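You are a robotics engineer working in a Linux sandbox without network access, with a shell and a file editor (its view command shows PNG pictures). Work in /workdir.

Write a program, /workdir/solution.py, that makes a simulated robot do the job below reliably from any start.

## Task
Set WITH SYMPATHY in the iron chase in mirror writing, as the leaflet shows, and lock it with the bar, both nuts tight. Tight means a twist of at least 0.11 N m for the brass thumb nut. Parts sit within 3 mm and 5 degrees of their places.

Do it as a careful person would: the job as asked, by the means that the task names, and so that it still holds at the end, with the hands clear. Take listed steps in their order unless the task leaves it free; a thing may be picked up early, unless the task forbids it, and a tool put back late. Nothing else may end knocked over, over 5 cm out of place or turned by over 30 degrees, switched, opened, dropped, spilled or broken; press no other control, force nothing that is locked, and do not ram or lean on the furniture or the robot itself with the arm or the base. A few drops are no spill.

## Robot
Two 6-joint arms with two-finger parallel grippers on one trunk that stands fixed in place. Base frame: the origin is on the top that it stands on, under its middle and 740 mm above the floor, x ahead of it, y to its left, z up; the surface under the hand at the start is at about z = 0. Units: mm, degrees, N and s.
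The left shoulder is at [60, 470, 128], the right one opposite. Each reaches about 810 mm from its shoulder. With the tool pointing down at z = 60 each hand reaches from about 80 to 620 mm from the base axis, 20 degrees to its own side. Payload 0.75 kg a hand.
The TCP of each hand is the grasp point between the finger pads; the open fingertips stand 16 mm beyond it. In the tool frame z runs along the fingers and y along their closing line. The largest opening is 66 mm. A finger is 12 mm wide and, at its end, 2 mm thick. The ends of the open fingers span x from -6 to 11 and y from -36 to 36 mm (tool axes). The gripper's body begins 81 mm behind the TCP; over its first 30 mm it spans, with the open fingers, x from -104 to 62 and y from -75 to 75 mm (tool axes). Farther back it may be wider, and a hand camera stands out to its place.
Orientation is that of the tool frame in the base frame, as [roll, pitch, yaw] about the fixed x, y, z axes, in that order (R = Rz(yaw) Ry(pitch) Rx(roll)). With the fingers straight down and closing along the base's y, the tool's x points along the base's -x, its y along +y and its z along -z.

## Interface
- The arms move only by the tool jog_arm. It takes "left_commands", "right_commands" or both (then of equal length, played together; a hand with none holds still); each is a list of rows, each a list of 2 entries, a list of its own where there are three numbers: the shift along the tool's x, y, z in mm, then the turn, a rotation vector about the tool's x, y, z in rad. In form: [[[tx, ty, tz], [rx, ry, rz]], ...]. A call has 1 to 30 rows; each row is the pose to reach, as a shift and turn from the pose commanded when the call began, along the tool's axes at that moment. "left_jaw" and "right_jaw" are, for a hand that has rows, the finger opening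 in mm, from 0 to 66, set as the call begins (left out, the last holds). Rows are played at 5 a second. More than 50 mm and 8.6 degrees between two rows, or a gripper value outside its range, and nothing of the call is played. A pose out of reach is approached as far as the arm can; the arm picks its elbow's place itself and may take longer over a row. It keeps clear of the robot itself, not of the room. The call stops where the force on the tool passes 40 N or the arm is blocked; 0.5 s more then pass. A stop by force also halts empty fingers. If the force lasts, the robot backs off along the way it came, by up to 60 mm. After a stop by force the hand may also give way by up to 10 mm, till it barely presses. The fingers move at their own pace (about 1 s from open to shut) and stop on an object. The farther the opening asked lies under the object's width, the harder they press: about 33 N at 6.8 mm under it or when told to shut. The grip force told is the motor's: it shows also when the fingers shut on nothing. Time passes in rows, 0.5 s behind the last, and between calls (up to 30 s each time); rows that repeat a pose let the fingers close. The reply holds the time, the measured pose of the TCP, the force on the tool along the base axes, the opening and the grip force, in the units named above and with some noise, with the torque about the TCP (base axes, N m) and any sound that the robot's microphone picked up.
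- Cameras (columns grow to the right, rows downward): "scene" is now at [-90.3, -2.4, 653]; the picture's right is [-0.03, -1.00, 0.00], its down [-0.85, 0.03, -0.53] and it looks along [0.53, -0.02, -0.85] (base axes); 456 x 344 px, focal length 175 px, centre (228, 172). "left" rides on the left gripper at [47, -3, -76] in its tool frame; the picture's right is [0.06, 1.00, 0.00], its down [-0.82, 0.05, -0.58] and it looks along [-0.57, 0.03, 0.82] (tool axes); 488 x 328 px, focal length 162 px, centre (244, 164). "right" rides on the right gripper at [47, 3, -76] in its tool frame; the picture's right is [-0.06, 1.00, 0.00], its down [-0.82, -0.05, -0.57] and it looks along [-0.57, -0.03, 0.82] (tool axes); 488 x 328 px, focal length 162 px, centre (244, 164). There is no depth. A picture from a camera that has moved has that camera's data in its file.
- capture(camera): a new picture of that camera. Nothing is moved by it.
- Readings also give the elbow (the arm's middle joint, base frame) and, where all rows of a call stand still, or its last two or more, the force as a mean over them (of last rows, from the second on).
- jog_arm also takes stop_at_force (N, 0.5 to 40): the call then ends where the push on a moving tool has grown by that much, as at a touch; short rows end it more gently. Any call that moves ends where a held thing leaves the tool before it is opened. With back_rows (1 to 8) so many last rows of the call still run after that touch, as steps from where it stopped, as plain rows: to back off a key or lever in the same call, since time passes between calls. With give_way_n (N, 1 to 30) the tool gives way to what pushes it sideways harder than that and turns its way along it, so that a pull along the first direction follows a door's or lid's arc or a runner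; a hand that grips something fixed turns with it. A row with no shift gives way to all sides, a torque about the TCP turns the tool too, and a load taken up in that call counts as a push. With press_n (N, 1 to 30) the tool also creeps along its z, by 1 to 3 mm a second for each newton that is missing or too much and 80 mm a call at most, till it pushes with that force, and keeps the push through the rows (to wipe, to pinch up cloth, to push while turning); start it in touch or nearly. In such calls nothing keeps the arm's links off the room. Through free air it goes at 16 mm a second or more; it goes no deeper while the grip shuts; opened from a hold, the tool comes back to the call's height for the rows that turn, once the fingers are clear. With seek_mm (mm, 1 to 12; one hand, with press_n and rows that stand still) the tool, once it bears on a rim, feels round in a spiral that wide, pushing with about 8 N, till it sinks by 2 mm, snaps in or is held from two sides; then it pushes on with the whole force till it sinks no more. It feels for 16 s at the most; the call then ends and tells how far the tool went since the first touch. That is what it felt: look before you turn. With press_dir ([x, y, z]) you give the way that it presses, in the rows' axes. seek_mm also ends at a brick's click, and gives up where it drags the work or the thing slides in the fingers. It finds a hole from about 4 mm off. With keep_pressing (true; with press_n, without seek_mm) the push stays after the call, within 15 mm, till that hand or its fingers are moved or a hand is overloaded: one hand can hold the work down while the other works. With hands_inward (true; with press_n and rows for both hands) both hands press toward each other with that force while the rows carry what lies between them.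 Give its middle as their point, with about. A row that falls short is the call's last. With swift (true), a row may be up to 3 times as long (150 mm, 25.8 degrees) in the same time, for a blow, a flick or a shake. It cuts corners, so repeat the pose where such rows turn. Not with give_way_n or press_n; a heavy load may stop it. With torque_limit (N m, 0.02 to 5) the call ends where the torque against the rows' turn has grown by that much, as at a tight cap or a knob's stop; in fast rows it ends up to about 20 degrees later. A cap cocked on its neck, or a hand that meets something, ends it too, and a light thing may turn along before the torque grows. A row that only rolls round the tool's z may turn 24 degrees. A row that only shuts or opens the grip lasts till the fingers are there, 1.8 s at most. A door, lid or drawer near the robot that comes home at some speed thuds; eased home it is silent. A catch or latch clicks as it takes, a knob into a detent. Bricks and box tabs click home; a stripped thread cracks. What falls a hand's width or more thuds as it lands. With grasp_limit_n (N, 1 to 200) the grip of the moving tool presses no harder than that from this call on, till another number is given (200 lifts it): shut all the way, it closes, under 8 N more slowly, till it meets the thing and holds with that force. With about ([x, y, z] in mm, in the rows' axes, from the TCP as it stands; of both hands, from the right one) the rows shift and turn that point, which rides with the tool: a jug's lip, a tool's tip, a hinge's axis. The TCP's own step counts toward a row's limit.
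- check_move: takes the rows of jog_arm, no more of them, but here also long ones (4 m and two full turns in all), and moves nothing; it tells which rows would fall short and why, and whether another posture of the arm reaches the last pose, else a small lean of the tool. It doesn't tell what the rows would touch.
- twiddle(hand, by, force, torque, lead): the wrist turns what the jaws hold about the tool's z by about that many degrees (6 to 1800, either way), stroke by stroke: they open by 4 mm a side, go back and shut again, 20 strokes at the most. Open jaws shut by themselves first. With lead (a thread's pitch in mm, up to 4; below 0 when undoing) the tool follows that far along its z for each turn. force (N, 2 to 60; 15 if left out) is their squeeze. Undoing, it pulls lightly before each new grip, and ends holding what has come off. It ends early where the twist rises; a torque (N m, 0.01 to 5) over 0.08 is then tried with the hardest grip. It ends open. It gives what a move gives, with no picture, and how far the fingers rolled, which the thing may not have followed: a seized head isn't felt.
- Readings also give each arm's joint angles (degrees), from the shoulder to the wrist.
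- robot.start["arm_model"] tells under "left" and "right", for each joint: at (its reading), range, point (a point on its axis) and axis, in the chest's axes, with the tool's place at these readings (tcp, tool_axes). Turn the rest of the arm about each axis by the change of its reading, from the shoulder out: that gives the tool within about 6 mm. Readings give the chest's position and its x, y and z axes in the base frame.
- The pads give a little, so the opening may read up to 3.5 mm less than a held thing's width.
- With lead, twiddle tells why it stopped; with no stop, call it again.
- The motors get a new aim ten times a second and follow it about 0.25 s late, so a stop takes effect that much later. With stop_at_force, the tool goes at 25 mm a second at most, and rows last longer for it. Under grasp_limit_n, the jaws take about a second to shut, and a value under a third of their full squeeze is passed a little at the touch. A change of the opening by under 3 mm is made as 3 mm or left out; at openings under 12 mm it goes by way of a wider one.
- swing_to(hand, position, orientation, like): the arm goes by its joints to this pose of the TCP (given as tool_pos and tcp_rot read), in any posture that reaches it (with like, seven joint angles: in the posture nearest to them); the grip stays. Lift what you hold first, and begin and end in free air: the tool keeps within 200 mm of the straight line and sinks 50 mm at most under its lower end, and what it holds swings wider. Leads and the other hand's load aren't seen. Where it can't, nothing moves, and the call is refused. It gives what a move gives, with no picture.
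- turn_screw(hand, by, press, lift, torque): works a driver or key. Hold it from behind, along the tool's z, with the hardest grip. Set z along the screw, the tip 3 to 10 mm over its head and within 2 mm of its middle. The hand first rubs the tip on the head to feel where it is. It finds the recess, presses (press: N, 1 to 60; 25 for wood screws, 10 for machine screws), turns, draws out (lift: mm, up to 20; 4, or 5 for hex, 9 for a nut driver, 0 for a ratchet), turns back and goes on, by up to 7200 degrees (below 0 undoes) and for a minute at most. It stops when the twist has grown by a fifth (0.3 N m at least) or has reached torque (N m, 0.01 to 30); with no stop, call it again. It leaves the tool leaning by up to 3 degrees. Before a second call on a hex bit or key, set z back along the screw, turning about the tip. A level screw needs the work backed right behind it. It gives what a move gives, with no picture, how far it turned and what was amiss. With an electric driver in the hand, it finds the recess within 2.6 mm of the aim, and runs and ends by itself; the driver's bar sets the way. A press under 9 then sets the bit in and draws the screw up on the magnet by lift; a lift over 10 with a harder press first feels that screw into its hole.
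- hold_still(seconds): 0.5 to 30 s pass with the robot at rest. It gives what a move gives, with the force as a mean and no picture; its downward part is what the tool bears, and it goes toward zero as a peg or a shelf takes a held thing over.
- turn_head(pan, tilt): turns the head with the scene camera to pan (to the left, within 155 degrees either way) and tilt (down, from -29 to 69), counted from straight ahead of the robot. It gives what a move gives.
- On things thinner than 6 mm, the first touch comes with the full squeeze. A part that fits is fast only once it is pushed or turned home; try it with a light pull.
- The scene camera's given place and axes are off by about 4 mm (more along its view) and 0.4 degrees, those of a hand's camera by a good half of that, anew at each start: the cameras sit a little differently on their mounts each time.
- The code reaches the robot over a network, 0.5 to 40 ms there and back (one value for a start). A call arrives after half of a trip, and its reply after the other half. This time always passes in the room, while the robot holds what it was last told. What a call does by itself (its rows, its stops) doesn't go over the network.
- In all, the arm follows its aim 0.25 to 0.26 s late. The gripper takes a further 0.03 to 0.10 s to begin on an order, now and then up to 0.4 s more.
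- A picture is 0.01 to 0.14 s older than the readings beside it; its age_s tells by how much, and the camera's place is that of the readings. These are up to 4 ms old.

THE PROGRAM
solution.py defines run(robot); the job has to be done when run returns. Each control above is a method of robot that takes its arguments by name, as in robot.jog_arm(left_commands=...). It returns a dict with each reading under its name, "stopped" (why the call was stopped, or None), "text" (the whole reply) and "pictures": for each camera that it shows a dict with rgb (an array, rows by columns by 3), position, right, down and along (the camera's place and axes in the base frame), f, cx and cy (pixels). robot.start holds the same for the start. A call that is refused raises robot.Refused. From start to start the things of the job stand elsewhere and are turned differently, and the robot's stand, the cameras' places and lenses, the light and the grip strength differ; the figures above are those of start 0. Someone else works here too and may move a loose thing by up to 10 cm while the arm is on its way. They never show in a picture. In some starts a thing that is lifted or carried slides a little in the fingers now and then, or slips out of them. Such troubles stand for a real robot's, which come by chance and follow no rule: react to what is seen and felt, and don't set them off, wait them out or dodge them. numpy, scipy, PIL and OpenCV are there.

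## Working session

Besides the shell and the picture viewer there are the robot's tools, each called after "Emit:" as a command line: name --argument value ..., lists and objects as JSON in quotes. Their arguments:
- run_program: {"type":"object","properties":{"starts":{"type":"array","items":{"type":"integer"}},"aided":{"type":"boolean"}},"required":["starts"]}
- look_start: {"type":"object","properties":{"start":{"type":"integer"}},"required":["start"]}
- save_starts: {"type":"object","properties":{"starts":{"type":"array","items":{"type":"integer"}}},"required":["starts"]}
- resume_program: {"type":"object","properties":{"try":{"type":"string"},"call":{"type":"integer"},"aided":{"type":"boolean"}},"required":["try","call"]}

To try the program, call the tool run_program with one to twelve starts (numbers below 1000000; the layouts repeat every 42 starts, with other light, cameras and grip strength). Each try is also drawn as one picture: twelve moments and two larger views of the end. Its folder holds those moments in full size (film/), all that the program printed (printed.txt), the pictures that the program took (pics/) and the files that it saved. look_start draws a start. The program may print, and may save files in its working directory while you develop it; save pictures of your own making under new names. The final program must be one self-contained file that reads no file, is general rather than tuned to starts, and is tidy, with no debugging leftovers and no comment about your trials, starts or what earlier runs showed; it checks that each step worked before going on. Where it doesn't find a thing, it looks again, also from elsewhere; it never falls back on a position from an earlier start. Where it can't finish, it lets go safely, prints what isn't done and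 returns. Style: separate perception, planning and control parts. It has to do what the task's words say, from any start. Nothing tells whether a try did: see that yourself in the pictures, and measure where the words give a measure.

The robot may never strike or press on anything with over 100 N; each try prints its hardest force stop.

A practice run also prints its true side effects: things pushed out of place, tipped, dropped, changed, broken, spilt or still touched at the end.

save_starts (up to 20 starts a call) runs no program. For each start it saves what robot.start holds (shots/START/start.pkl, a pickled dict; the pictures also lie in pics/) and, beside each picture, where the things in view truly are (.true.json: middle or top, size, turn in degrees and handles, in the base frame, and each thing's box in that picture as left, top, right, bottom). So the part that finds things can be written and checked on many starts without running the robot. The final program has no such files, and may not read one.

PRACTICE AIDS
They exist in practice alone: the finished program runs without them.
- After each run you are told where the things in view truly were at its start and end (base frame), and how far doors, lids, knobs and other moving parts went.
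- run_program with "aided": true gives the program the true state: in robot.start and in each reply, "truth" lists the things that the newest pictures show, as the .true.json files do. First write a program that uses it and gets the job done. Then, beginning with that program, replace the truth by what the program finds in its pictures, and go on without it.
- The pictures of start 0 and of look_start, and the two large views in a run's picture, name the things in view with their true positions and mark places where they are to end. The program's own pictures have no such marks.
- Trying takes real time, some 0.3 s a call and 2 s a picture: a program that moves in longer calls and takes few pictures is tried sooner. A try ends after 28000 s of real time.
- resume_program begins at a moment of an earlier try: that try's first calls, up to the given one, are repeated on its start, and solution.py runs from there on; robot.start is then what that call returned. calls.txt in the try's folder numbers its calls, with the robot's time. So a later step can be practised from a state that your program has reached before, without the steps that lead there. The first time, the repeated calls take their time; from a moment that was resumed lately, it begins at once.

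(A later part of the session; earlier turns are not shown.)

```bash
cd /workdir && cat src/10_geometry.py src/30_camera.py
```

```text
"""Sets WITH SYMPATHY in the iron chase in mirror writing and locks it with the bar and both nuts.

All places are in the mat's frame: origin on the table under the mat's middle, x away from the robot,
z up; lengths in mm, angles in rad. The file has four parts: shapes, perception, planning and control.
"""
import itertools

import cv2
import numpy as np
from scipy import ndimage
from scipy.spatial.transform import Rotation

DEG = np.pi / 180
UP = np.array([0.0, 0.0, 1.0])


# ======================================================================================================
# Shapes
# ======================================================================================================

def rx(a):
    c, s = np.cos(a), np.sin(a)
    return np.array([[1, 0, 0], [0, c, -s], [0, s, c]])


def ry(a):
    c, s = np.cos(a), np.sin(a)
    return np.array([[c, 0, s], [0, 1, 0], [-s, 0, c]])


def rz(a):
    c, s = np.cos(a), np.sin(a)
    return np.array([[c, -s, 0], [s, c, 0], [0, 0, 1]])


def turn(vector):
    return cv2.Rodrigues(np.array(vector, float))[0]


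def turn_vector(rotation):
    return Rotation.from_matrix(rotation).as_rotvec()


def pose(rotation=None, position=(0, 0, 0)):
    result = np.eye(4)
    if rotation is not None:
        result[:3, :3] = rotation
    result[:3, 3] = position
    return result


def shift(x=0.0, y=0.0, z=0.0):
    return pose(position=(x, y, z))


def inverse(frame):
    return pose(frame[:3, :3].T, -frame[:3, :3].T @ frame[:3, 3])


def apply(frame, points):
    return np.asarray(points) @ frame[:3, :3].T + frame[:3, 3]


def nudged(frame, step):
    """The frame shifted by step[:3] and turned about its own origin by step[3:6], in outer axes."""
    return pose(turn(step[3:6]) @ frame[:3, :3], frame[:3, 3] + step[:3])


def difference(frame, other):
    """The step that nudges other into frame."""
    return np.r_[frame[:3, 3] - other[:3, 3], turn_vector(frame[:3, :3] @ other[:3, :3].T)]


def heading(frame):
    return np.arctan2(frame[1, 0], frame[0, 0])


def lean(frame):
    return np.arccos(np.clip(frame[2, 2], -1, 1))


def unit(vectors):
    return vectors / np.maximum(np.linalg.norm(vectors, axis=-1, keepdims=True), 1e-9)


def lattice(*axes):
    return np.stack(np.meshgrid(*axes, indexing='ij'), -1).reshape(-1, len(axes))


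def tool_down(yaw, tilt=0.0):
    """Tool axes with the fingers down and the camera looking along yaw; tilt leans the tips that way."""
    return rz(yaw) @ ry(np.pi - tilt)


MAT_HALF = np.array([139.0, 399.0])
MAT_TOP = 11.0
GRID_PITCH = 20.0


# ======================================================================================================
# Perception: cameras and the mat
# ======================================================================================================

def reported_pose(picture):
    left, _, right = np.linalg.svd(np.array([picture['right'], picture['down'], picture['along']]).T)
    return pose(left @ right, picture['position'])


class View:
    """A picture with its camera's pose and lens (focal length and centre)."""

    def __init__(self, rgb, frame, lens):
        self.rgb, self.frame, self.lens = rgb, frame, np.array(lens, float)
        smooth = cv2.GaussianBlur(rgb.astype(np.float32), (0, 0), 1.0) + 4
        red, green, blue = np.moveaxis(smooth, -1, 0)
        self.green = (green > 1.25 * red) & (green > 1.02 * blue) & (green > 25)
        self.pale = (smooth.min(-1) > 0.72 * smooth.max(-1)) & (green > 85)

    def rays(self, pixels):
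        flat = (pixels - self.lens[1:]) / self.lens[0]
        return np.concatenate([flat, np.ones(flat.shape[:-1] + (1,))], -1)

    def on_level(self, pixels, height):
        rays = self.rays(pixels) @ self.frame[:3, :3].T
        reach = (height - self.frame[2, 3]) / np.minimum(rays[..., 2], -1e-3)
        return self.frame[:3, 3] + rays * reach[..., None]

    def project(self, points):
        local = (points - self.frame[:3, 3]) @ self.frame[:3, :3]
        return self.lens[1:] + self.lens[0] * local[..., :2] / np.maximum(local[..., 2:], 1e-3)


def mat_misfit(view, mats, stride):
    """For each mat pose (x, y, yaw): how many pixels are green beside that mat or pale upon it."""
    rows, columns = np.mgrid[0:view.green.shape[0]:stride, 0:view.green.shape[1]:stride].reshape(2, -1)
    points = view.on_level(np.c_[columns, rows] + 0.5, MAT_TOP)
    near = np.linalg.norm(points - view.frame[:3, 3], axis=1) < 2.8 * view.frame[2, 3]
    green, pale = points[near & view.green[rows, columns]], points[near & view.pale[rows, columns]]

    def beyond(some, mat):
        return (np.abs((some[:, :2] - mat[:2]) @ rz(mat[2])[:2, :2]) - MAT_HALF).max(1, initial=-1e3)

    return np.array([(beyond(green, mat) > 1).sum() + (beyond(pale, mat) < -1).sum() for mat in mats])


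def find_mat(picture):
    """The mat's frame in the robot's base frame, from a scene picture; None if it isn't in view."""
    view = View(picture['rgb'], reported_pose(picture), (picture['f'], picture['cx'], picture['cy']))
    solid = cv2.morphologyEx(view.green.astype(np.uint8), cv2.MORPH_OPEN, np.ones((3, 3), np.uint8))
    labels, count = ndimage.label(ndimage.binary_dilation(solid, iterations=4))
    if count == 0:
        return None
    rows, columns = np.nonzero(solid * (labels == np.bincount(labels[solid > 0]).argmax()))
    if len(rows) < 2500:
        return None
    points = view.on_level(np.c_[columns, rows] + 0.5, MAT_TOP)[:, :2]
    corners = cv2.boxPoints(cv2.minAreaRect(points.astype(np.float32)))
    across = min(corners[1] - corners[0], corners[2] - corners[1], key=np.linalg.norm)
    mat = np.r_[corners.mean(0), np.arctan(across[1] / across[0])]
    for step in (32, 16, 8, 4, 2, 2, 1):
        choices = mat + lattice(*[(0, -1, 1)] * 3) * [step / 2, step, step / 800]
        mat = choices[mat_misfit(view, choices, 1).argmin()]
    return pose(rz(mat[2]), (mat[0], mat[1], 0))


class GridFit:
    """Finds a hand camera's pose from the lines printed on the mat."""

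    def __init__(self, view):
        self.view = view
        grey = view.rgb.astype(np.float32) @ np.float32([0.3, 0.5, 0.2])
        grey = np.log(cv2.GaussianBlur(grey, (0, 0), 1.1) + 4)
        gx, gy = cv2.Sobel(grey, -1, 1, 0) / 8, cv2.Sobel(grey, -1, 0, 1) / 8
        xx, yy, xy = (cv2.Sobel(grey, -1, *order) / 4 for order in ((2, 0), (0, 2), (1, 1)))
        ridge = np.maximum(np.hypot((xx - yy) / 2, xy) - (xx + yy) / 2, 0)
        angle = np.arctan2(cv2.GaussianBlur(-xy * ridge, (0, 0), 2),
                           cv2.GaussianBlur((yy - xx) / 2 * ridge, (0, 0), 2)) / 2
        nx, ny = np.cos(angle), np.sin(angle)
        crest = -(xx * nx * nx + 2 * xy * nx * ny + yy * ny * ny)
        offset = (gx * nx + gy * ny) / np.maximum(crest, 1e-6)
        inner = cv2.erode(view.green.astype(np.uint8), np.ones((9, 9), np.uint8))
        crest = (crest * inner * (np.abs(offset) < 0.6))[2:-2, 2:-2]
        rows, columns = np.nonzero(crest > 0.004)
        order = np.argsort(-crest[rows, columns])[:2000]
        self.weight = np.minimum(crest[rows, columns][order] / 0.03, 1)
        at = (rows[order] + 2, columns[order] + 2)
        self.pixels = np.c_[at[1] + offset[at] * nx[at], at[0] + offset[at] * ny[at]] + 0.5
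        self.tangents = np.c_[ny[at], -nx[at]]

    def _marks(self):
        """Each mark's ray, the axis that its line crosses, its place on that axis and its weight."""
        view = self.view
        points = view.on_level(self.pixels, MAT_TOP)
        along = np.abs(unit(view.on_level(self.pixels + self.tangents, MAT_TOP) - points))
        axis = (along[:, 0] > along[:, 1]).astype(int)
        near = np.linalg.norm(points - view.frame[:3, 3], axis=1) < 3.2 * (view.frame[2, 3] - MAT_TOP)
        weight = self.weight * near * (along.max(1) > 0.93)
        return view.rays(self.pixels), axis, points[np.arange(len(axis)), axis], weight

    def search(self, angle, depth):
        """Turns and lifts the camera, within these bounds, till the marks fall on a regular grid."""
        frame = self.view.frame
        rays, axis, _, weight = self._marks()
        rays = unit(rays) @ frame[:3, :3].T
        used = np.nonzero((weight > 0) & (rays[:, 2] < -0.45))[0][:600]
        rays, axis, weight = rays[used].astype(np.float32), axis[used], weight[used].astype(np.float32)
        height = frame[2, 3] - MAT_TOP
        count = int(np.ceil(angle / (np.clip(200 / height, 0.8, 1.4) * DEG)))
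        turns = lattice(*[np.linspace(-angle, angle, 2 * count + 1)] * 3)
        turns = Rotation.from_rotvec(turns[np.linalg.norm(turns, axis=1) <= 1.2 * angle]).as_matrix()
        turned = rays @ turns.astype(np.float32).transpose(0, 2, 1)
        slope = np.where(axis == 0, turned[..., 0], turned[..., 1]) / -turned[..., 2]
        families = np.c_[weight * (axis == 0), weight * (axis == 1)]
        lifts = np.linspace(-depth, depth, 2 * int(np.ceil(depth / 4)) + 1)
        scores = []
        for lift in lifts:
            phase = slope * np.float32((height + lift) * 2 * np.pi / GRID_PITCH)
            scores.append(np.hypot(np.cos(phase) @ families, np.sin(phase) @ families).sum(1))
        i, j = np.unravel_index(np.argmax(scores), (len(lifts), len(turns)))
        self.view.frame = pose(turns[j] @ frame[:3, :3], frame[:3, 3] + lifts[i] * UP)

    def choose_cell(self, expected, spread):
        """Slides the camera onto the grid; the mat's outline and the expected place say which cell."""
        _, axis, place, weight = self._marks()
        wave = -weight * np.exp(2j * np.pi * place / GRID_PITCH)
        slide = np.array([-np.angle(wave[axis == k].sum()) for k in (0, 1)]) * GRID_PITCH / (2 * np.pi)
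        slides = slide + lattice(*[(-GRID_PITCH, 0, GRID_PITCH)] * 2)
        cost = mat_misfit(self.view, np.c_[-slides, np.zeros(len(slides))], 4) / 4
        cost = cost + (((self.view.frame[:2, 3] + slides - expected[:2, 3]) / spread) ** 2).sum(1) / 2
        self.view.frame = shift(*slides[cost.argmin()]) @ self.view.frame

    def refine(self, expected, covariance):
        """Fits the pose. Returns the number of marks that fit and their information on pose and lens."""
        view, prior = self.view, np.linalg.inv(covariance)
        for width in (2.5, 1.5, 1.0, 0.7, 0.5, 0.5):
            rays, axis, place, weight = self._marks()
            rotation, origin, each = view.frame[:3, :3], view.frame[:3, 3], np.arange(len(axis))
            normal = np.zeros_like(rays)
            normal[each, axis] = origin[2] - MAT_TOP
            normal[:, 2] = (np.floor(place / GRID_PITCH) + 0.5) * GRID_PITCH - origin[axis]
            local, outer = normal @ rotation, rays @ rotation.T
            scale = view.lens[0] / np.hypot(local[:, 0], local[:, 1])
            error = scale * (local * rays).sum(1)
            slopes = np.zeros((len(axis), 9))
            slopes[each, axis] = -outer[:, 2]
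            slopes[:, 2] = outer[each, axis]
            slopes[:, 3:6] = np.cross(outer, normal)
            slopes[:, 6:] = -np.c_[(local[:, :2] * rays[:, :2]).sum(1), local[:, :2]] / view.lens[0]
            slopes *= scale[:, None]
            trust = weight / (1 + (error / width) ** 2) ** 2 / 0.6 ** 2
            information = slopes.T @ (slopes * trust[:, None])
            pull = prior @ difference(expected, view.frame) - slopes[:, :6].T @ (trust * error)
            view.frame = nudged(view.frame, np.linalg.solve(information[:6, :6] + prior, pull))
        fitting = (weight > 0) & (np.abs(error) < 0.7)
        share = weight[fitting].sum() / max(weight.sum(), 1e-9)
        count = min((fitting & (axis == 0)).sum(), (fitting & (axis == 1)).sum()) if share > 0.5 else 0
        lens_pull = -slopes[:, 6:].T @ (trust * error)
        return count, information, lens_pull


class Calibration:
    """Learns from hand pictures where an arm's tool and camera truly are for given joint readings."""

    OFFSETS, GAINS, BASE, MOUNT, LENS = slice(0, 6), slice(6, 12), slice(12, 18), slice(18, 24), slice(24, 27)
    SPREAD = np.r_[np.array([1.2, 0.8, 0.8, 3, 2, 2.5]) * DEG, [0.003] * 6, [6, 6, 2], np.array([0.25, 0.25, 0.4]) * DEG,
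                   [2.5] * 3, [0.25 * DEG] * 3, [1.2, 0.7, 0.7]]
    SCATTER = np.diag(np.r_[[0.4] * 3, [0.12 * DEG] * 3] ** 2)

    def __init__(self, chain, base, mount, lens, posture):
        self.chain, self.posture = chain, posture
        self.given_base, self.given_mount, self.given_lens = base @ shift(*chain.shoulder), mount, np.array(lens)
        self.values = np.zeros(len(self.SPREAD))
        self.covariance = np.diag(self.SPREAD ** 2)
        self.sightings = []
        self._unpack()

    def _unpack(self):
        self.shoulder = nudged(self.given_base, self.values[self.BASE])
        self.base = self.shoulder @ shift(*-self.chain.shoulder)
        self.mount = nudged(self.given_mount, self.values[self.MOUNT])
        self.lens = self.given_lens + self.values[self.LENS]

    def _true_joints(self, joints):
        return joints + self.values[self.OFFSETS] + self.values[self.GAINS] * (joints - self.posture)

    def tool(self, joints):
        return self.base @ self.chain.forward(self._true_joints(joints))

    def joints(self, tool):
        """The readings at which the tool truly has this pose; None if it is out of reach."""
        true = self.chain.solve(inverse(self.base) @ tool)
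        if true is None:
            return None
        gains = self.values[self.GAINS]
        return (true - self.values[self.OFFSETS] + gains * self.posture) / (1 + gains)

    def _camera(self, joints):
        """The camera's pose, and how it and the lens change with each of the values."""
        tool, axes, pivots = self.chain.links(self._true_joints(joints))
        tool, axes, pivots = self.base @ tool, axes @ self.base[:3, :3].T, apply(self.base, pivots)
        camera = tool @ self.mount
        slopes = np.zeros((9, len(self.values)))
        slopes[:6, self.OFFSETS] = np.c_[np.cross(axes, camera[:3, 3] - pivots), axes].T
        slopes[:6, self.GAINS] = slopes[:6, self.OFFSETS] * (joints - self.posture)
        slopes[:6, self.BASE] = np.eye(6)
        slopes[:3, 15:18] = np.cross(np.eye(3), camera[:3, 3] - self.shoulder[:3, 3]).T
        slopes[:6, self.MOUNT] = np.kron(np.eye(2), tool[:3, :3])
        slopes[6:, self.LENS] = np.eye(3)
        return camera, slopes

    def _solve(self):
        information = np.diag(self.SPREAD ** -2)
        pull = -information @ self.values
        for joints, frame, lens, weight in self.sightings:
            camera, slopes = self._camera(joints)
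            error = np.r_[difference(frame, camera), lens - self.lens]
            weighted = slopes.T @ weight / (1 + error @ weight @ error / 40)
            information, pull = information + weighted @ slopes, pull + weighted @ error
        self.covariance = np.linalg.inv(information)
        self.values = self.values + self.covariance @ pull
        self._unpack()

    def locate(self, picture, learn=True):
        """Makes a view of a hand picture, placed by the mat's grid where enough of that is seen."""
        joints = self.chain.solve(reported_pose(picture) @ inverse(self.given_mount))
        expected, slopes = self._camera(joints)
        covariance = (slopes @ self.covariance @ slopes.T)[:6, :6] + 2 * self.SCATTER
        spread = np.sqrt(np.diag(covariance))
        view = View(picture['rgb'], expected, self.lens)
        view.joints, view.located = joints, False
        grid = GridFit(view)
        if len(grid.pixels) < 100:
            return view
        if spread[3:].max() > 0.3 * DEG:
            grid.search(min(3.5 * spread[3:].max(), 8 * DEG), min(3.5 * spread[2], 24))
        grid.choose_cell(expected, spread[:2] + 1)
        count, information, lens_pull = grid.refine(expected, 4 * covariance)
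        error = difference(view.frame, expected)
        view.located = count >= 40 and error @ np.linalg.solve(covariance, error) < 70
        if not view.located:
            view.frame = expected
        elif learn and count >= 100:
            measured = np.linalg.inv(information + np.diag([1e-3] * 6 + [0.02] * 3))
            step = measured[:, 6:] @ lens_pull
            measured[:6, :6] += self.SCATTER
            self.sightings.append((joints, nudged(view.frame, step), view.lens + step[6:], np.linalg.inv(measured)))
            for _ in range(6 if len(self.sightings) < 6 else 1):
                self._solve()
        return view
```

```bash
cd /workdir && cat src/50_chain.py src/70_arm.py dev/devhead.py dev/x_survey.py
```

```text
# ======================================================================================================
# Planning
# ======================================================================================================

class Chain:
    """An arm's nominal kinematics: waist, shoulder, elbow, forearm roll, wrist pitch and wrist roll."""

    def __init__(self, model, chest):
        points = np.array(model['point']) + chest
        tool = pose(np.array(model['tool_axes']).T, np.array(model['tcp']) + chest)
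        self.shoulder = points[1]
        self.lengths = np.linalg.norm(np.diff([points[1], points[3], points[5], tool[:3, 3]], axis=0), axis=1)
        self.start = pose(Rotation.from_matrix(tool[:3, :3]).as_matrix(), tool[:3, 3])
        self.limits = np.delete(model['range'], 2, axis=0).T * DEG
        self.limits[:, 1:3] += (self.solve(self.start) - np.delete(model['at'], 2) * DEG)[1:3]

    def links(self, joints):
        """The tool's pose, and each joint's axis and pivot."""
        waist = rz(joints[0])
        upper = waist @ ry(joints[1])
        fore = upper @ ry(joints[2])
        wrist = fore @ rz(joints[3]) @ ry(joints[4])
        elbow = self.shoulder + self.lengths[0] * upper[:, 2]
        centre = elbow + self.lengths[1] * fore[:, 2]
        return (pose(wrist @ rz(joints[5]), centre + self.lengths[2] * wrist[:, 2]),
                np.array([UP, waist[:, 1], waist[:, 1], fore[:, 2], wrist[:, 1], wrist[:, 2]]),
                np.array([self.shoulder, self.shoulder, elbow, centre, centre, centre]))

    def forward(self, joints):
        return self.links(joints)[0]

    def solve(self, tool):
        upper, fore, hand = self.lengths
        x, y, z = tool[:3, 3] - hand * tool[:3, 2] - self.shoulder
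        bend = (x * x + y * y + z * z - upper ** 2 - fore ** 2) / (2 * upper * fore)
        if abs(bend) > 1:
            return None
        waist, elbow = np.arctan2(y, x), np.arccos(bend)
        shoulder = np.arctan2(np.hypot(x, y), z) - np.arctan2(fore * np.sin(elbow), upper + fore * bend)
        rest = (rz(waist) @ ry(shoulder + elbow)).T @ tool[:3, :3]
        return np.array([waist, shoulder, elbow, np.arctan2(rest[1, 2], rest[0, 2]),
                         np.arccos(np.clip(rest[2, 2], -1, 1)), np.arctan2(rest[2, 1], -rest[2, 0])])

    def slack(self, joints):
        """How far a posture is from the joints' limits, a stretched elbow and a straight wrist."""
        if joints is None:
            return -np.pi
        return min((joints - self.limits[0]).min(), (self.limits[1] - joints).min(),
                   joints[2] - 12 * DEG, joints[4] - 10 * DEG, 110 * DEG - abs(joints[3]))


# ======================================================================================================
# Control
# ======================================================================================================

class Trouble(Exception):
    """A step didn't go as planned."""


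class Arm:
    """Moves one arm to true poses, allowing for its calibration and its joints' sag and friction."""

    def __init__(self, robot, name, base):
        self.robot, self.name = robot, name
        start, picture = robot.start, robot.start['pictures'][name]
        self.chain = Chain(start['arm_model'][name], start['chest position'])
        self.joints, self.opening = self.chain.solve(self.chain.start), start[name + '_opening']
        self.calibration = Calibration(self.chain, base, inverse(self.chain.start) @ reported_pose(picture),
                                       (picture['f'], picture['cx'], picture['cy']), self.joints)
        self.aim = self.joints.copy()
        self.bias = np.zeros(6)
        self.anchor = np.eye(4)
        self.reply = start
        self.in_step = False

    def tool(self):
        return self.anchor @ self.calibration.tool(self.joints)

    def solve(self, tool):
        return self.calibration.joints(inverse(self.anchor) @ tool)

    def _read(self, reply):
        rotation = Rotation.from_euler('xyz', reply[self.name + '_tcp_rot'], degrees=True).as_matrix()
        joints = self.chain.solve(pose(rotation, reply[self.name + '_tool_pos']))
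        self.joints = self.joints if joints is None else joints
        self.opening, self.reply = reply[self.name + '_opening'], reply

    def _lag(self, joints, direction):
        """Where the joints come to rest, counted from their aim, after moving in these directions."""
        load = np.sin(joints[1])
        sag = np.array([0, 0.6 + 0.65 * load, 0.52, 0, -0.04, 0])
        friction = np.array([0.13, 0.44 + 0.47 * load, 0.38, 0.13, 0.19, 0.18])
        return (sag - direction * friction) * DEG + self.bias

    def resume_aim(self):
        """After a stop the commanded pose isn't known; this sets it anew where the arm stands."""
        aim = self.joints - self._lag(self.joints, 0)
        frame = self.chain.forward(aim)
        angles = Rotation.from_matrix(frame[:3, :3]).as_euler('xyz', degrees=True)
        try:
            self._read(self.robot.swing_to(hand=self.name, position=frame[:3, 3].tolist(), orientation=angles.tolist()))
            self.aim, self.in_step = aim, True
        except self.robot.Refused:
            pass

    def play(self, aims, **options):
        """Plays a list of joint aims as rows."""
        for first in range(0, len(aims), 30):
            batch = aims[first:first + 30]
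            origin = inverse(self.chain.forward(self.aim))
            steps = [origin @ self.chain.forward(aim) for aim in batch]
            rows = [[step[:3, 3].tolist(), turn_vector(step[:3, :3]).tolist()] for step in steps]
            self._read(self.robot.jog_arm(**{self.name + '_commands': rows}, **options))
            self.aim = batch[-1]
            if self.reply['stopped']:
                self.aim, self.in_step = self.joints - self._lag(self.joints, 0), False
                raise Trouble(f"the {self.name} arm was stopped: {self.reply['stopped']}")

    def follow(self, path, step=70.0, free=True, rest=0, **options):
        """Goes through the postures of a path, at most step mm a row, starting and ending gently."""
        corners = [self.joints] + list(path)
        dense = np.vstack([np.linspace(a, b, 10, endpoint=False) for a, b in zip(corners, corners[1:])] + [corners[-1]])
        frames = [self.chain.forward(joints) for joints in dense]
        gaps = np.array([difference(b, a) for a, b in zip(frames, frames[1:])])
        lengths = np.maximum(np.linalg.norm(gaps[:, :3], axis=1), 230 * np.linalg.norm(gaps[:, 3:], axis=1))
        along = np.r_[0, np.cumsum(lengths + 1e-6)]
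        count = int(np.ceil(along[-1] / step + 0.8))
        speeds = np.minimum(1, np.minimum(np.arange(1, count + 1) * 0.6, np.arange(count, 0, -1) * 0.4))
        marks = np.cumsum(speeds) / speeds.sum() * along[-1]
        postures = np.array([np.interp(marks, along, column) for column in dense.T]).T
        direction, aims = np.zeros(6), []
        for before, after in zip([self.joints] + list(postures), postures):
            direction = np.clip(direction + (after - before) / (0.08 * DEG), -1, 1)
            aims.append(after - self._lag(after, direction))
        self.play(aims + aims[-1:] * rest, swift=step > 22, **options)
        if free:
            moved = np.abs(direction) > 0.9
            self.bias += 0.3 * moved * np.clip(self.joints - postures[-1], -0.5 * DEG, 0.5 * DEG)

    def line(self, target):
        """The postures along the straight way from the tool's pose to a target."""
        start = self.tool()
        gap = difference(target, start)
        count = 1 + int(max(np.linalg.norm(gap[:3]) / 15, np.linalg.norm(gap[3:]) / (8 * DEG)))
        path = [self.solve(nudged(start, gap * i / count)) for i in range(1, count + 1)]
        if any(joints is None for joints in path):
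            raise Trouble(f'the {self.name} arm cannot reach that far')
        return path

    def miss(self, target, lever=60.0):
        gap = difference(target, self.tool())
        return max(np.linalg.norm(gap[:3]), lever * np.linalg.norm(gap[3:]))

    def settle(self, target, tolerance, tries=8):
        """Closes in on a near pose: joints that are well off are made to slip, the others to creep."""
        goal = self.solve(target)
        for _ in range(tries):
            if goal is None or self.miss(target) < tolerance:
                break
            before = self.joints
            error = goal - before
            push = np.clip(error / (0.1 * DEG), -1, 1)
            kick = goal - self._lag(goal, push)
            self.play([kick, kick, goal - self._lag(goal, 0)])
            self.bias += 0.4 * (np.abs(push) == 1) * np.clip(self.joints - goal, -0.3 * DEG, 0.3 * DEG)
        return self.miss(target)

    def hold(self, rows=1, **options):
        self.play([self.aim] * rows, **options)

    def set_jaw(self, width, rows=1, **options):
        self.hold(rows, **{self.name + '_jaw': float(np.clip(width, 0, 66))}, **options)

    def look(self, learn=True):
        """Takes a hand picture; where the mat places it, that also corrects the tool's pose nearby."""
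        view = self.calibration.locate(self.robot.capture(camera=self.name)['pictures'][self.name], learn)
        self.joints = view.joints
        self.anchor = view.frame @ inverse(self.calibration.tool(view.joints) @ self.calibration.mount)
        view.hand, view.opening, view.mount = self.name, self.opening, self.calibration.mount
        return view


import sys, time, pickle
sys.path.insert(0, '/workdir/dev')
from base import Logged
np.set_printoptions(precision=2, suppress=True, linewidth=200)
cv2.setNumThreads(1)
_log = open('dev.txt', 'w', buffering=1)
def say(*a): print(*a, file=_log)
def run(robot):
    t0=time.time(); c0=time.process_time()
    robot=Logged(robot); rng=np.random.default_rng(1)
    mat=find_mat(robot.start['pictures']['scene']); say('mat',mat[:2,3],heading(mat)/DEG)
    arms=[Arm(robot,n,inverse(mat)) for n in ('left','right')]
    def park(a):
        a.follow([a.chain.solve(pose(tool_down(0),a.chain.shoulder+[250,0,90]))])
    for a in arms: a.resume_aim(); park(a)
    robot.capture(camera='scene')
    st=[]
    for i,y in enumerate(np.linspace(-400,400,7)):
        for j,x in enumerate((-140,-20,100)[::1 if i%2 else -1]):
            st.append((x,y,[(50,0),(-50,-15),(10,12),(-15,0),(100,0),(-100,-10)][(i*4+j)%6]))
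    for a in arms:
        mine=[]
        for x,y,(yaw,tilt) in st:
            d=[np.hypot(*(b.calibration.shoulder[:2,3]-[x,y])) for b in arms]
            if arms[int(np.argmin(d))] is a:
                for dy in (0,30,-30,60,-60):
                    q=a.solve(pose(tool_down((yaw+dy)*DEG,tilt*DEG),(x,y,130)))
                    if a.chain.slack(q)>5*DEG and min(d)>170: mine.append((q,x,y)); break
                else: say('skip',x,y)
        if a.name=='left': mine=mine[::-1]
        mine.sort(key=lambda m:0 if m[1]>-100 and abs(m[2])>390 else 1)
        for q,x,y in mine:
            a.follow([q],rest=1); v=a.look(); robot.note('view',hand=a.name,frame=v.frame,lens=v.lens,located=v.located,kind='survey')
            say(a.name,x,round(y),v.located,len(a.calibration.sightings),difference(a.tool(),a.calibration.tool(a.joints))*[1,1,1,57,57,57],(a.joints-q)/DEG,a.bias/DEG)
        c=a.calibration; say(c.values[:6]/DEG,c.values[6:12]*100,c.values[12:15],c.values[15:18]/DEG,c.values[18:21],c.values[21:24]/DEG,c.values[24:]); say('mount sd',np.sqrt(np.diag(c.covariance))[18:21])
        # close-ups of true things, for shapes
        a.anchor=np.eye(4); n=0
        for t in sorted(robot.start['truth'],key=lambda t:t['centre'][1]):
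            p=apply(inverse(mat),t['centre']); d=[np.hypot(*(b.calibration.shoulder[:2,3]-p[:2])) for b in arms]
            if arms[int(np.argmin(d))] is not a or min(d)<190: continue
            for k in range(20):
                yaw=rng.uniform(-150,150)*DEG; T=pose(tool_down(yaw),(p[0],p[1],72))@shift(-rng.uniform(5,30))
                q=a.solve(T)
                if a.chain.slack(q)>5*DEG and abs(q[5]-a.joints[5])<110*DEG and T[0,3]<150: break
            else: continue
            a.follow([q]); 
            m0=a.miss(T); c1=a.reply['clock']; m=a.settle(T,0.6,6 if n%2 else 1); n+=1
            v=a.look(); robot.note('view',hand=a.name,frame=v.frame,lens=v.lens,located=v.located,kind='close')
            say('close',t['name'],v.located,'miss',round(m0,1),round(m,1),'t',round(a.reply['clock']-c1,1),difference(a.tool(),a.calibration.tool(a.joints))*[1,1,1,57,57,57],a.bias/DEG)
            a.anchor=np.eye(4)
        say(c.values[:6]/DEG,c.values[6:12]*100,c.values[12:15],c.values[15:18]/DEG,c.values[18:21],c.values[21:24]/DEG,c.values[24:]); say('mount sd',np.sqrt(np.diag(c.covariance))[18:21])
        a.follow(a.line(shift(z=60)@a.tool())); park(a)
        for w in (48,32,16,66): a.set_jaw(w,4); robot.capture(camera=a.name); robot.note('fingers',hand=a.name,opening=a.opening,mount=c.mount,lens=c.lens)
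        robot.note('calib',hand=a.name,values=c.values,mount=c.mount,lens=c.lens,mat=mat)
    print('wall',round(time.time()-t0),'cpu',round(time.process_time()-c0))
```

Emit:
run_program --starts '[0,13]' --aided true

```text
start 0: the program ran to its end; ended at 128 s after 125 calls; force stops 0; side effects: none; picture: runs/009_start0/film.png
truly, at the start (base frame, mm): iron chase middle [297.0, 35.0, 26.0], turned -90.0 degrees; butterfly block middle [219.0, -358.0, 23.0], turned -98.0 degrees; letter w block middle [169.0, 309.0, 12.0], turned 58.0 degrees; letter i block middle [366.0, -172.0, 23.0], turned -158.0 degrees; letter t block middle [304.0, 192.0, 23.0], turned 179.0 degrees; letter h block middle [236.0, -108.0, 23.0], turned -139.0 degrees; butterfly block middle [264.0, 457.0, 18.0], turned -118.0 degrees; letter s block middle [218.0, 183.0, 23.0], turned 167.0 degrees; letter y block middle [338.0, -239.0, 23.0], turned 2.0 degrees; letter m block middle [201.0, 124.0, 23.0], turned 168.0 degrees; letter p block middle [158.0, -366.0, 12.0], turned -95.0 degrees; letter a block middle [266.0, 375.0, 23.0], turned 10.0 degrees; letter t block middle [464.0, -191.0, 23.0], turned 59.0 degrees; letter h block middle [431.0, 168.0, 23.0], turned -179.0 degrees; letter y block middle [158.0, -75.0, 12.0], turned -166.0 degrees; spacing strip middle [422.0, 315.0, 18.0], turned -123.0 degrees
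truly, at the end (base frame, mm): iron chase middle [297.0, 35.0, 26.0], turned -90.0 degrees; butterfly block middle [219.0, -358.0, 23.0], turned -98.0 degrees; letter w block middle [169.0, 309.0, 12.0], turned 58.0 degrees; letter i block middle [366.0, -172.0, 23.0], turned -158.0 degrees; letter t block middle [304.0, 192.0, 23.0], turned 179.0 degrees; letter h block middle [236.0, -108.0, 23.0], turned -139.0 degrees; butterfly block middle [264.0, 457.0, 18.0], turned -118.0 degrees; letter s block middle [218.0, 183.0, 23.0], turned 167.0 degrees; letter y block middle [338.0, -239.0, 23.0], turned 2.0 degrees; letter m block middle [201.0, 124.0, 23.0], turned 168.0 degrees; letter p block middle [158.0, -366.0, 12.0], turned -95.0 degrees; letter a block middle [266.0, 375.0, 23.0], turned 10.0 degrees; letter t block middle [464.0, -191.0, 23.0], turned 59.0 degrees; letter h block middle [431.0, 168.0, 23.0], turned -179.0 degrees; letter y block middle [158.0, -75.0, 12.0], turned -166.0 degrees; spacing strip middle [422.0, 315.0, 18.0], turned -123.0 degrees
wall 133 cpu 4

start 13: the program ran to its end; ended at 127 s after 125 calls; force stops 0; side effects: none; picture: runs/009_start13/film.png
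truly, at the start (base frame, mm): iron chase middle [298.0, 35.0, 26.0], turned -90.0 degrees; butterfly block middle [179.0, -154.0, 18.0], turned -57.0 degrees; letter w block middle [188.0, 310.0, 18.0], turned -174.0 degrees; letter i block middle [310.0, -151.0, 23.0], turned -96.0 degrees; letter t block middle [168.0, 200.0, 10.0], turned 143.0 degrees; letter h block middle [158.0, -232.0, 12.0], turned 60.0 degrees; butterfly block middle [181.0, 388.0, 18.0], turned -128.0 degrees; letter s block middle [301.0, 165.0, 23.0], turned -110.0 degrees; letter y block middle [467.0, -240.0, 23.0], turned 71.0 degrees; letter m block middle [306.0, 210.0, 23.0], turned -73.0 degrees; letter p block middle [251.0, -396.0, 10.0], turned 102.0 degrees; letter a block middle [249.0, 425.0, 23.0], turned -17.0 degrees; letter t block middle [312.0, -332.0, 23.0], turned -67.0 degrees; letter h block middle [176.0, 102.0, 11.0], turned 24.0 degrees; letter y block middle [187.0, -347.0, 18.0], turned 46.0 degrees; spacing strip middle [444.0, 314.0, 18.0], turned -88.0 degrees
truly, at the end (base frame, mm): iron chase middle [298.0, 35.0, 26.0], turned -90.0 degrees; butterfly block middle [179.0, -154.0, 18.0], turned -57.0 degrees; letter w block middle [188.0, 310.0, 18.0], turned -174.0 degrees; letter i block middle [310.0, -151.0, 23.0], turned -96.0 degrees; letter t block middle [168.0, 200.0, 10.0], turned 143.0 degrees; letter h block middle [158.0, -232.0, 12.0], turned 60.0 degrees; butterfly block middle [181.0, 388.0, 18.0], turned -128.0 degrees; letter s block middle [301.0, 165.0, 23.0], turned -110.0 degrees; letter y block middle [467.0, -240.0, 23.0], turned 71.0 degrees; letter m block middle [306.0, 210.0, 23.0], turned -73.0 degrees; letter p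 block middle [251.0, -396.0, 10.0], turned 102.0 degrees; letter a block middle [249.0, 425.0, 23.0], turned -17.0 degrees; letter t block middle [312.0, -332.0, 23.0], turned -67.0 degrees; letter h block middle [176.0, 102.0, 11.0], turned 24.0 degrees; letter y block middle [187.0, -347.0, 18.0], turned 46.0 degrees; spacing strip middle [444.0, 314.0, 18.0], turned -88.0 degrees
wall 140 cpu 4
```

```bash
cd /workdir && cat runs/009_start0/dev.txt; cat dev/base.py | sed -n 1,200p | grep -n "class Logged" -A45
```

```text
mat [343.1   40.47] 0.458773816064074
skip -140 400.0
left -20 400 True 1 [-0.17 -0.84 -0.88  0.01  0.04 -0.04] [-0.19 -0.42  0.19  0.11 -0.07  0.09] [ 0.1  -0.11 -0.11  0.02  0.15  0.19]
left 100 400 True 2 [-0.76 -0.72  0.36  0.22 -0.31  0.01] [ 0.11  0.23 -0.14 -0.28 -0.01 -0.08] [ 0.12 -0.01 -0.22 -0.03  0.18  0.15]
left 100 267 True 3 [-0.12 -0.2   0.01  0.07  0.01  0.05] [-0.33 -0.48  0.76 -0.01 -0.41 -0.22] [ 0.03 -0.07 -0.07 -0.03  0.11  0.08]
left -20 267 True 4 [-0.07 -0.13 -0.35  0.04  0.13  0.04] [ 0.16  0.27 -0.02  0.02 -0.15  0.16] [ 0.11  0.   -0.06 -0.03  0.04  0.15]
left -140 267 True 5 [-0.05  0.13  0.05 -0.07  0.09 -0.05] [-0.24 -0.04 -0.03  0.04  0.03 -0.53] [ 0.02  0.   -0.05  0.    0.04 -0.  ]
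left -140 133 True 6 [ 0.61 -0.44 -0.67  0.13  0.19  0.07] [ 0.22 -0.32  0.11 -0.06  0.06  0.37] [ 0.1  -0.08 -0.02 -0.01  0.04  0.1 ]
left -20 133 True 7 [-0.16 -0.09 -0.1  -0.07 -0.09  0.11] [ 0.07 -0.12  0.33 -0.12 -0.2   0.05] [ 0.17 -0.11  0.07 -0.09 -0.01  0.16]
left 100 133 True 8 [-0.33  0.3   0.04 -0.1  -0.13  0.06] [-0.06 -0.13  0.62 -0.03 -0.37 -0.19] [ 0.15 -0.06  0.12 -0.09 -0.03  0.11]
left 100 0 True 9 [-0.15  0.    0.27  0.1  -0.08  0.07] [-0.38  0.1  -0.24  0.09  0.14 -0.25] [ 0.05 -0.06  0.13 -0.06 -0.03  0.02]
left -20 0 True 10 [-0.02  0.05 -0.53  0.05  0.    0.08] [-0.4   0.44  0.62  0.3  -0.16 -0.28] [-0.07 -0.06  0.28  0.03 -0.15 -0.06]
left -140 0 True 11 [ 0.88 -0.19 -0.11  0.04  0.28 -0.01] [-0.01 -0.11  0.24 -0.13 -0.16  0.29] [-0.05 -0.07  0.32 -0.01 -0.17  0.04]
[-0.9  -0.08  0.34  4.14  0.1  -0.22] [-0.06 -0.03  0.04 -0.02  0.03  0.07] [2.88 1.43 0.05] [ 0.18  0.08 -0.1 ] [-0.85  3.22  0.73] [ 0.11 -0.05 -0.03] [0.52 0.66 0.65]
mount sd [0.44 0.41 1.38]
close iron chase True miss 4.6 2.2 t 1.1 [ 0.07 -0.04  0.22 -0.04 -0.09 -0.03] [ 0.06 -0.09  0.33  0.01 -0.19  0.17]
close letter m block True miss 3.4 0.5 t 5.7 [-0.24 -0.05  0.21 -0.06  0.03  0.08] [-0.06 -0.09 -0.02  0.05 -0.09 -0.14]
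close letter h block True miss 2.4 3.1 t 1.1 [-0.96 -0.15 -0.15  0.11 -0.32  0.05] [-0.02  0.07  0.07  0.04 -0.13 -0.1 ]
close letter s block True miss 1.4 0.5 t 2.3 [ 0.41 -0.33 -0.16 -0.03  0.08 -0.07] [ 0.   -0.06  0.03  0.06 -0.15 -0.03]
close letter t block True miss 2.3 0.3 t 1.1 [ 0.48 -0.17 -0.14  0.13  0.08 -0.05] [ 0.08 -0.08  0.13  0.06 -0.21  0.04]
close letter w block True miss 3.7 0.6 t 3.4 [ 0.23 -0.27 -0.2  -0.03  0.09  0.  ] [ 0.09 -0.01 -0.07  0.04 -0.2  -0.02]
close spacing strip True miss 4.9 1.3 t 1.1 [-0.29  0.17 -0.07 -0.07 -0.18  0.01] [-0.11 -0.2   0.13  0.04 -0.1  -0.2 ]
close letter a block True miss 1.9 0.4 t 2.3 [ 0.56  0.06 -0.33 -0.16  0.2  -0.09] [-0.12 -0.3   0.1   0.   -0.01  0.02]
close butterfly block True miss 1.9 1.1 t 1.1 [ 0.45 -0.45 -0.29  0.14  0.08 -0.08] [ 0.1  -0.3   0.11  0.   -0.07  0.08]
[-0.88 -0.13  0.34  4.12  0.1  -0.18] [-0.1  -0.11 -0.02 -0.02  0.04  0.04] [ 2.62  1.6  -0.1 ] [ 0.19  0.07 -0.1 ] [-1.14  2.9   1.29] [ 0.09  0.05 -0.03] [0.31 0.58 0.36]
mount sd [0.32 0.29 1.16]
right 100 -400 True 1 [ 0.01  0.52  0.25 -0.03 -0.05 -0.02] [-0.1   0.07  0.05  0.05 -0.03 -0.23] [ 0.08  0.16 -0.1  -0.   -0.11  0.03]
right -20 -400 True 2 [-0.32  1.74  0.76 -0.45  0.16  0.02] [-0.31 -0.75  0.26 -0.18  0.44 -0.3 ] [ 0.04  0.01 -0.09 -0.08  0.04  0.01]
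right -140 -400 True 3 [-0.35 -0.31  0.47 -0.06  0.01 -0.02] [-1.11 -0.03 -0.03  0.21 -0.01 -0.97] [-0.11  0.   -0.08 -0.01  0.03 -0.14]
right -140 -267 True 4 [ 0.5  -0.47  0.51  0.2  -0.01  0.03] [ 0.56 -0.12 -0.18 -0.24  0.35  1.04] [-0.03 -0.08 -0.09 -0.06  0.13  0.01]
right -20 -267 True 5 [-0.15 -0.22 -0.01 -0.03 -0.05 -0.  ] [ 0.   -0.2   0.36  0.23 -0.56 -0.18] [-0.02 -0.06 -0.11 -0.01  0.04 -0.06]
right 100 -267 True 6 [-0.33  0.28  0.41 -0.   -0.2  -0.04] [ 0.11 -0.03  0.4  -0.06 -0.32  0.05] [-0.02 -0.11  0.04 -0.01 -0.09 -0.07]
right 100 -133 True 7 [-0.07  0.02  0.09 -0.07  0.13 -0.  ] [ 0.21  0.25 -0.18  0.02  0.24  0.12] [ 0.03 -0.06  0.02  0.02 -0.04 -0.06]
right -20 -133 True 8 [ 0.08 -0.04  0.08  0.03 -0.06  0.03] [-0.04 -0.01  0.    0.16  0.14 -0.07] [ 0.03 -0.04 -0.02  0.07  0.03 -0.08]
right -140 -133 True 9 [ 0.23 -0.03 -0.45 -0.14  0.07 -0.06] [ 0.02  0.14 -0.41 -0.34  0.44  0.49] [-0.02 -0.07 -0.04  0.01  0.12 -0.01]
[ 0.95 -0.12  0.33 -2.    0.12  2.91] [-0.02 -0.04 -0.04 -0.04 -0.01  0.02] [9.26 4.85 0.14] [-0.05 -0.02  0.11] [ 3.05  0.76 -0.56] [ 0.13 -0.04  0.02] [-0.77  0.17 -0.7 ]
mount sd [0.46 0.4  1.51]
close letter y block True miss 3.7 2.7 t 1.2 [ 0.06 -0.26  0.54  0.01  0.02 -0.02] [-0.18 -0.33 -0.06  0.01  0.21 -0.03]
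close letter t block True miss 4.3 2.1 t 6.8 [ 0.02 -0.21  0.32  0.03 -0.04 -0.01] [-0.13  0.19 -0.24  0.01  0.18 -0.  ]
close letter i block True miss 2.2 2.8 t 1.1 [ 0.06 -0.21  0.12 -0.01 -0.08 -0.08] [-0.11 -0.08  0.03  0.02  0.09 -0.07]
close letter h block True miss 2.3 0.9 t 6.8 [ 0.3  -0.37  0.16  0.12  0.02  0.04] [ 0.08 -0.14  0.06  0.08 -0.04 -0.16]
close letter y block True miss 1.7 1.3 t 1.1 [-0.31 -0.19  0.18  0.09  0.01  0.08] [-0.01 -0.07  0.14  0.08 -0.14 -0.28]
[ 0.94 -0.15  0.58 -1.91 -0.08  2.88] [ 0.04 -0.13 -0.11 -0.06 -0.01  0.  ] [9.86 4.96 0.51] [-0.11 -0.06  0.1 ] [ 2.91  0.65 -0.72] [0.14 0.03 0.02] [-1.2   0.17 -1.01]
mount sd [0.38 0.34 1.36]
38:class Logged:
39-    """wraps robot; appends every call to log.pkl (pictures by file index)"""
40-    def __init__(s,robot):
41-        s._r=robot; s.start=robot.start; s.Refused=robot.Refused; s._f=open('log.pkl','wb'); s._n=0; s._dump('start',{},robot.start)
42-    def _dump(s,n,k,r):
43-        if isinstance(r,dict):
44-            r={a:b for a,b in r.items()}
45-            if 'pictures' in r: r['pictures']={c:{a:(cv2.imencode('.png',b)[1] if a=='rgb' else b) for a,b in p.items()} for c,p in r['pictures'].items()}
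46-        pickle.dump((n,k,r),s._f); s._f.flush()
47-    def note(s,name,**k): s._dump('note:'+name,k,None)
48-    def __getattr__(s,name):
49-        def f(**k):
50-            try: r=getattr(s._r,name)(**k)
51-            except s.Refused as e:
52-                s._dump('refused:'+name,k,str(e)); raise
53-            s._dump(name,k,r); return r
54-        return f
55-def load(path,pics=True):
56-    out=[]
57-    with open(path+'/log.pkl','rb') as f:
58-        while True:
59-            try: n,k,r=pickle.load(f)
60-            except (EOFError,pickle.UnpicklingError): break
61-            if pics and isinstance(r,dict):
62-                for p in r.get('pictures',{}).values(): p['rgb']=cv2.imdecode(p['rgb'],1)
63-            out.append((n,k,r))
64-    return out
65-class Arm0:
66-    def __init__(s,robot,h):
67-        s.r=robot; s.h=h; s.k=Kin(robot.start,h); s.cmd=None
68-    def swing(s,T):
69-        r=s.r.swing_to(hand=s.h,position=[float(v) for v in T[:3,3]],orientation=[float(v) for v in Rot.from_matrix(T[:3,:3]).as_euler('xyz',degrees=True)])
70-        s.cmd=T; s.r.note('cmd',h=s.h,T=T); return r
71-    def rows(s,Ts,**k):
72-        r=None
73-        for i in range(0,len(Ts),30):
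74-            rows=[]
75-            for T in Ts[i:i+30]:
76-                d=inv(s.cmd)@T; rows.append([d[:3,3].tolist(),rotvec(d[:3,:3]).tolist()])
77-            r=s.r.jog_arm(**{s.h+'_commands':rows},**k); s.cmd=Ts[i:i+30][-1]; s.r.note('cmd',h=s.h,T=s.cmd)
78-        return r
79-    def go(s,T,step=45,turn=8,**k):
80-        a,b=s.k.ik(s.cmd),s.k.ik(T); n=1
81-        while True:
82-            Ts=[s.k.fk(a+(b-a)*i/n) for i in range(n+1)]
83-            ds=[inv(x)@y for x,y in zip(Ts,Ts[1:])]
```

```bash
cd /workdir && ls runs/009_start0/pics | head -80 | tr '\n' ' '; cat tmp/v.py; ls runs/009_start0/pics/*_left.png | sed -n 2,13p | xargs python3 tmp/v.py tmp/m.png 1 4
```

```text
000_left.json 000_left.png 000_right.json 000_right.png 000_scene.json 000_scene.png 006_scene.json 006_scene.png 008_left.json 008_left.png 010_left.json 010_left.png 013_left.json 013_left.png 015_left.json 015_left.png 017_left.json 017_left.png 020_left.json 020_left.png 022_left.json 022_left.png 025_left.json 025_left.png 027_left.json 027_left.png 029_left.json 029_left.png 032_left.json 032_left.png 035_left.json 035_left.png 043_left.json 043_left.png 047_left.json 047_left.png 051_left.json 051_left.png 055_left.json 055_left.png 061_left.json 061_left.png 064_left.json 064_left.png 069_left.json 069_left.png 073_left.json 073_left.png 077_left.json 077_left.png 080_left.json 080_left.png 082_left.json 082_left.png 084_left.json 084_left.png 087_right.json 087_right.png 089_right.json 089_right.png 091_right.json 091_right.png 094_right.json 094_right.png 096_right.json 096_right.png 099_right.json 099_right.png 101_right.json 101_right.png 103_right.json 103_right.png 106_right.json 106_right.png 109_right.json 109_right.png 119_right.json 119_right.png 122_right.json 122_right.png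 import sys,cv2,numpy as np
# usage: v.py out scale cols files...
out,sc,cols=sys.argv[1],float(sys.argv[2]),int(sys.argv[3])
ims=[]
for f in sys.argv[4:]:
    im=cv2.imread(f)
    if 'scene' not in f and 'film' not in f: im=im[::-1,::-1]
    im=cv2.resize(im,None,fx=sc,fy=sc,interpolation=cv2.INTER_CUBIC)
    cv2.putText(im,f.split('/')[-1][:-4],(4,14),0,.5,(0,255,255),1)
    ims.append(im)
h=max(i.shape[0] for i in ims);w=max(i.shape[1] for i in ims)
ims=[cv2.copyMakeBorder(i,0,h-i.shape[0],0,w-i.shape[1],0) for i in ims]
while len(ims)%cols: ims.append(np.zeros_like(ims[0]))
cv2.imwrite(out,np.vstack([np.hstack(ims[i:i+cols]) for i in range(0,len(ims),cols)]))
```

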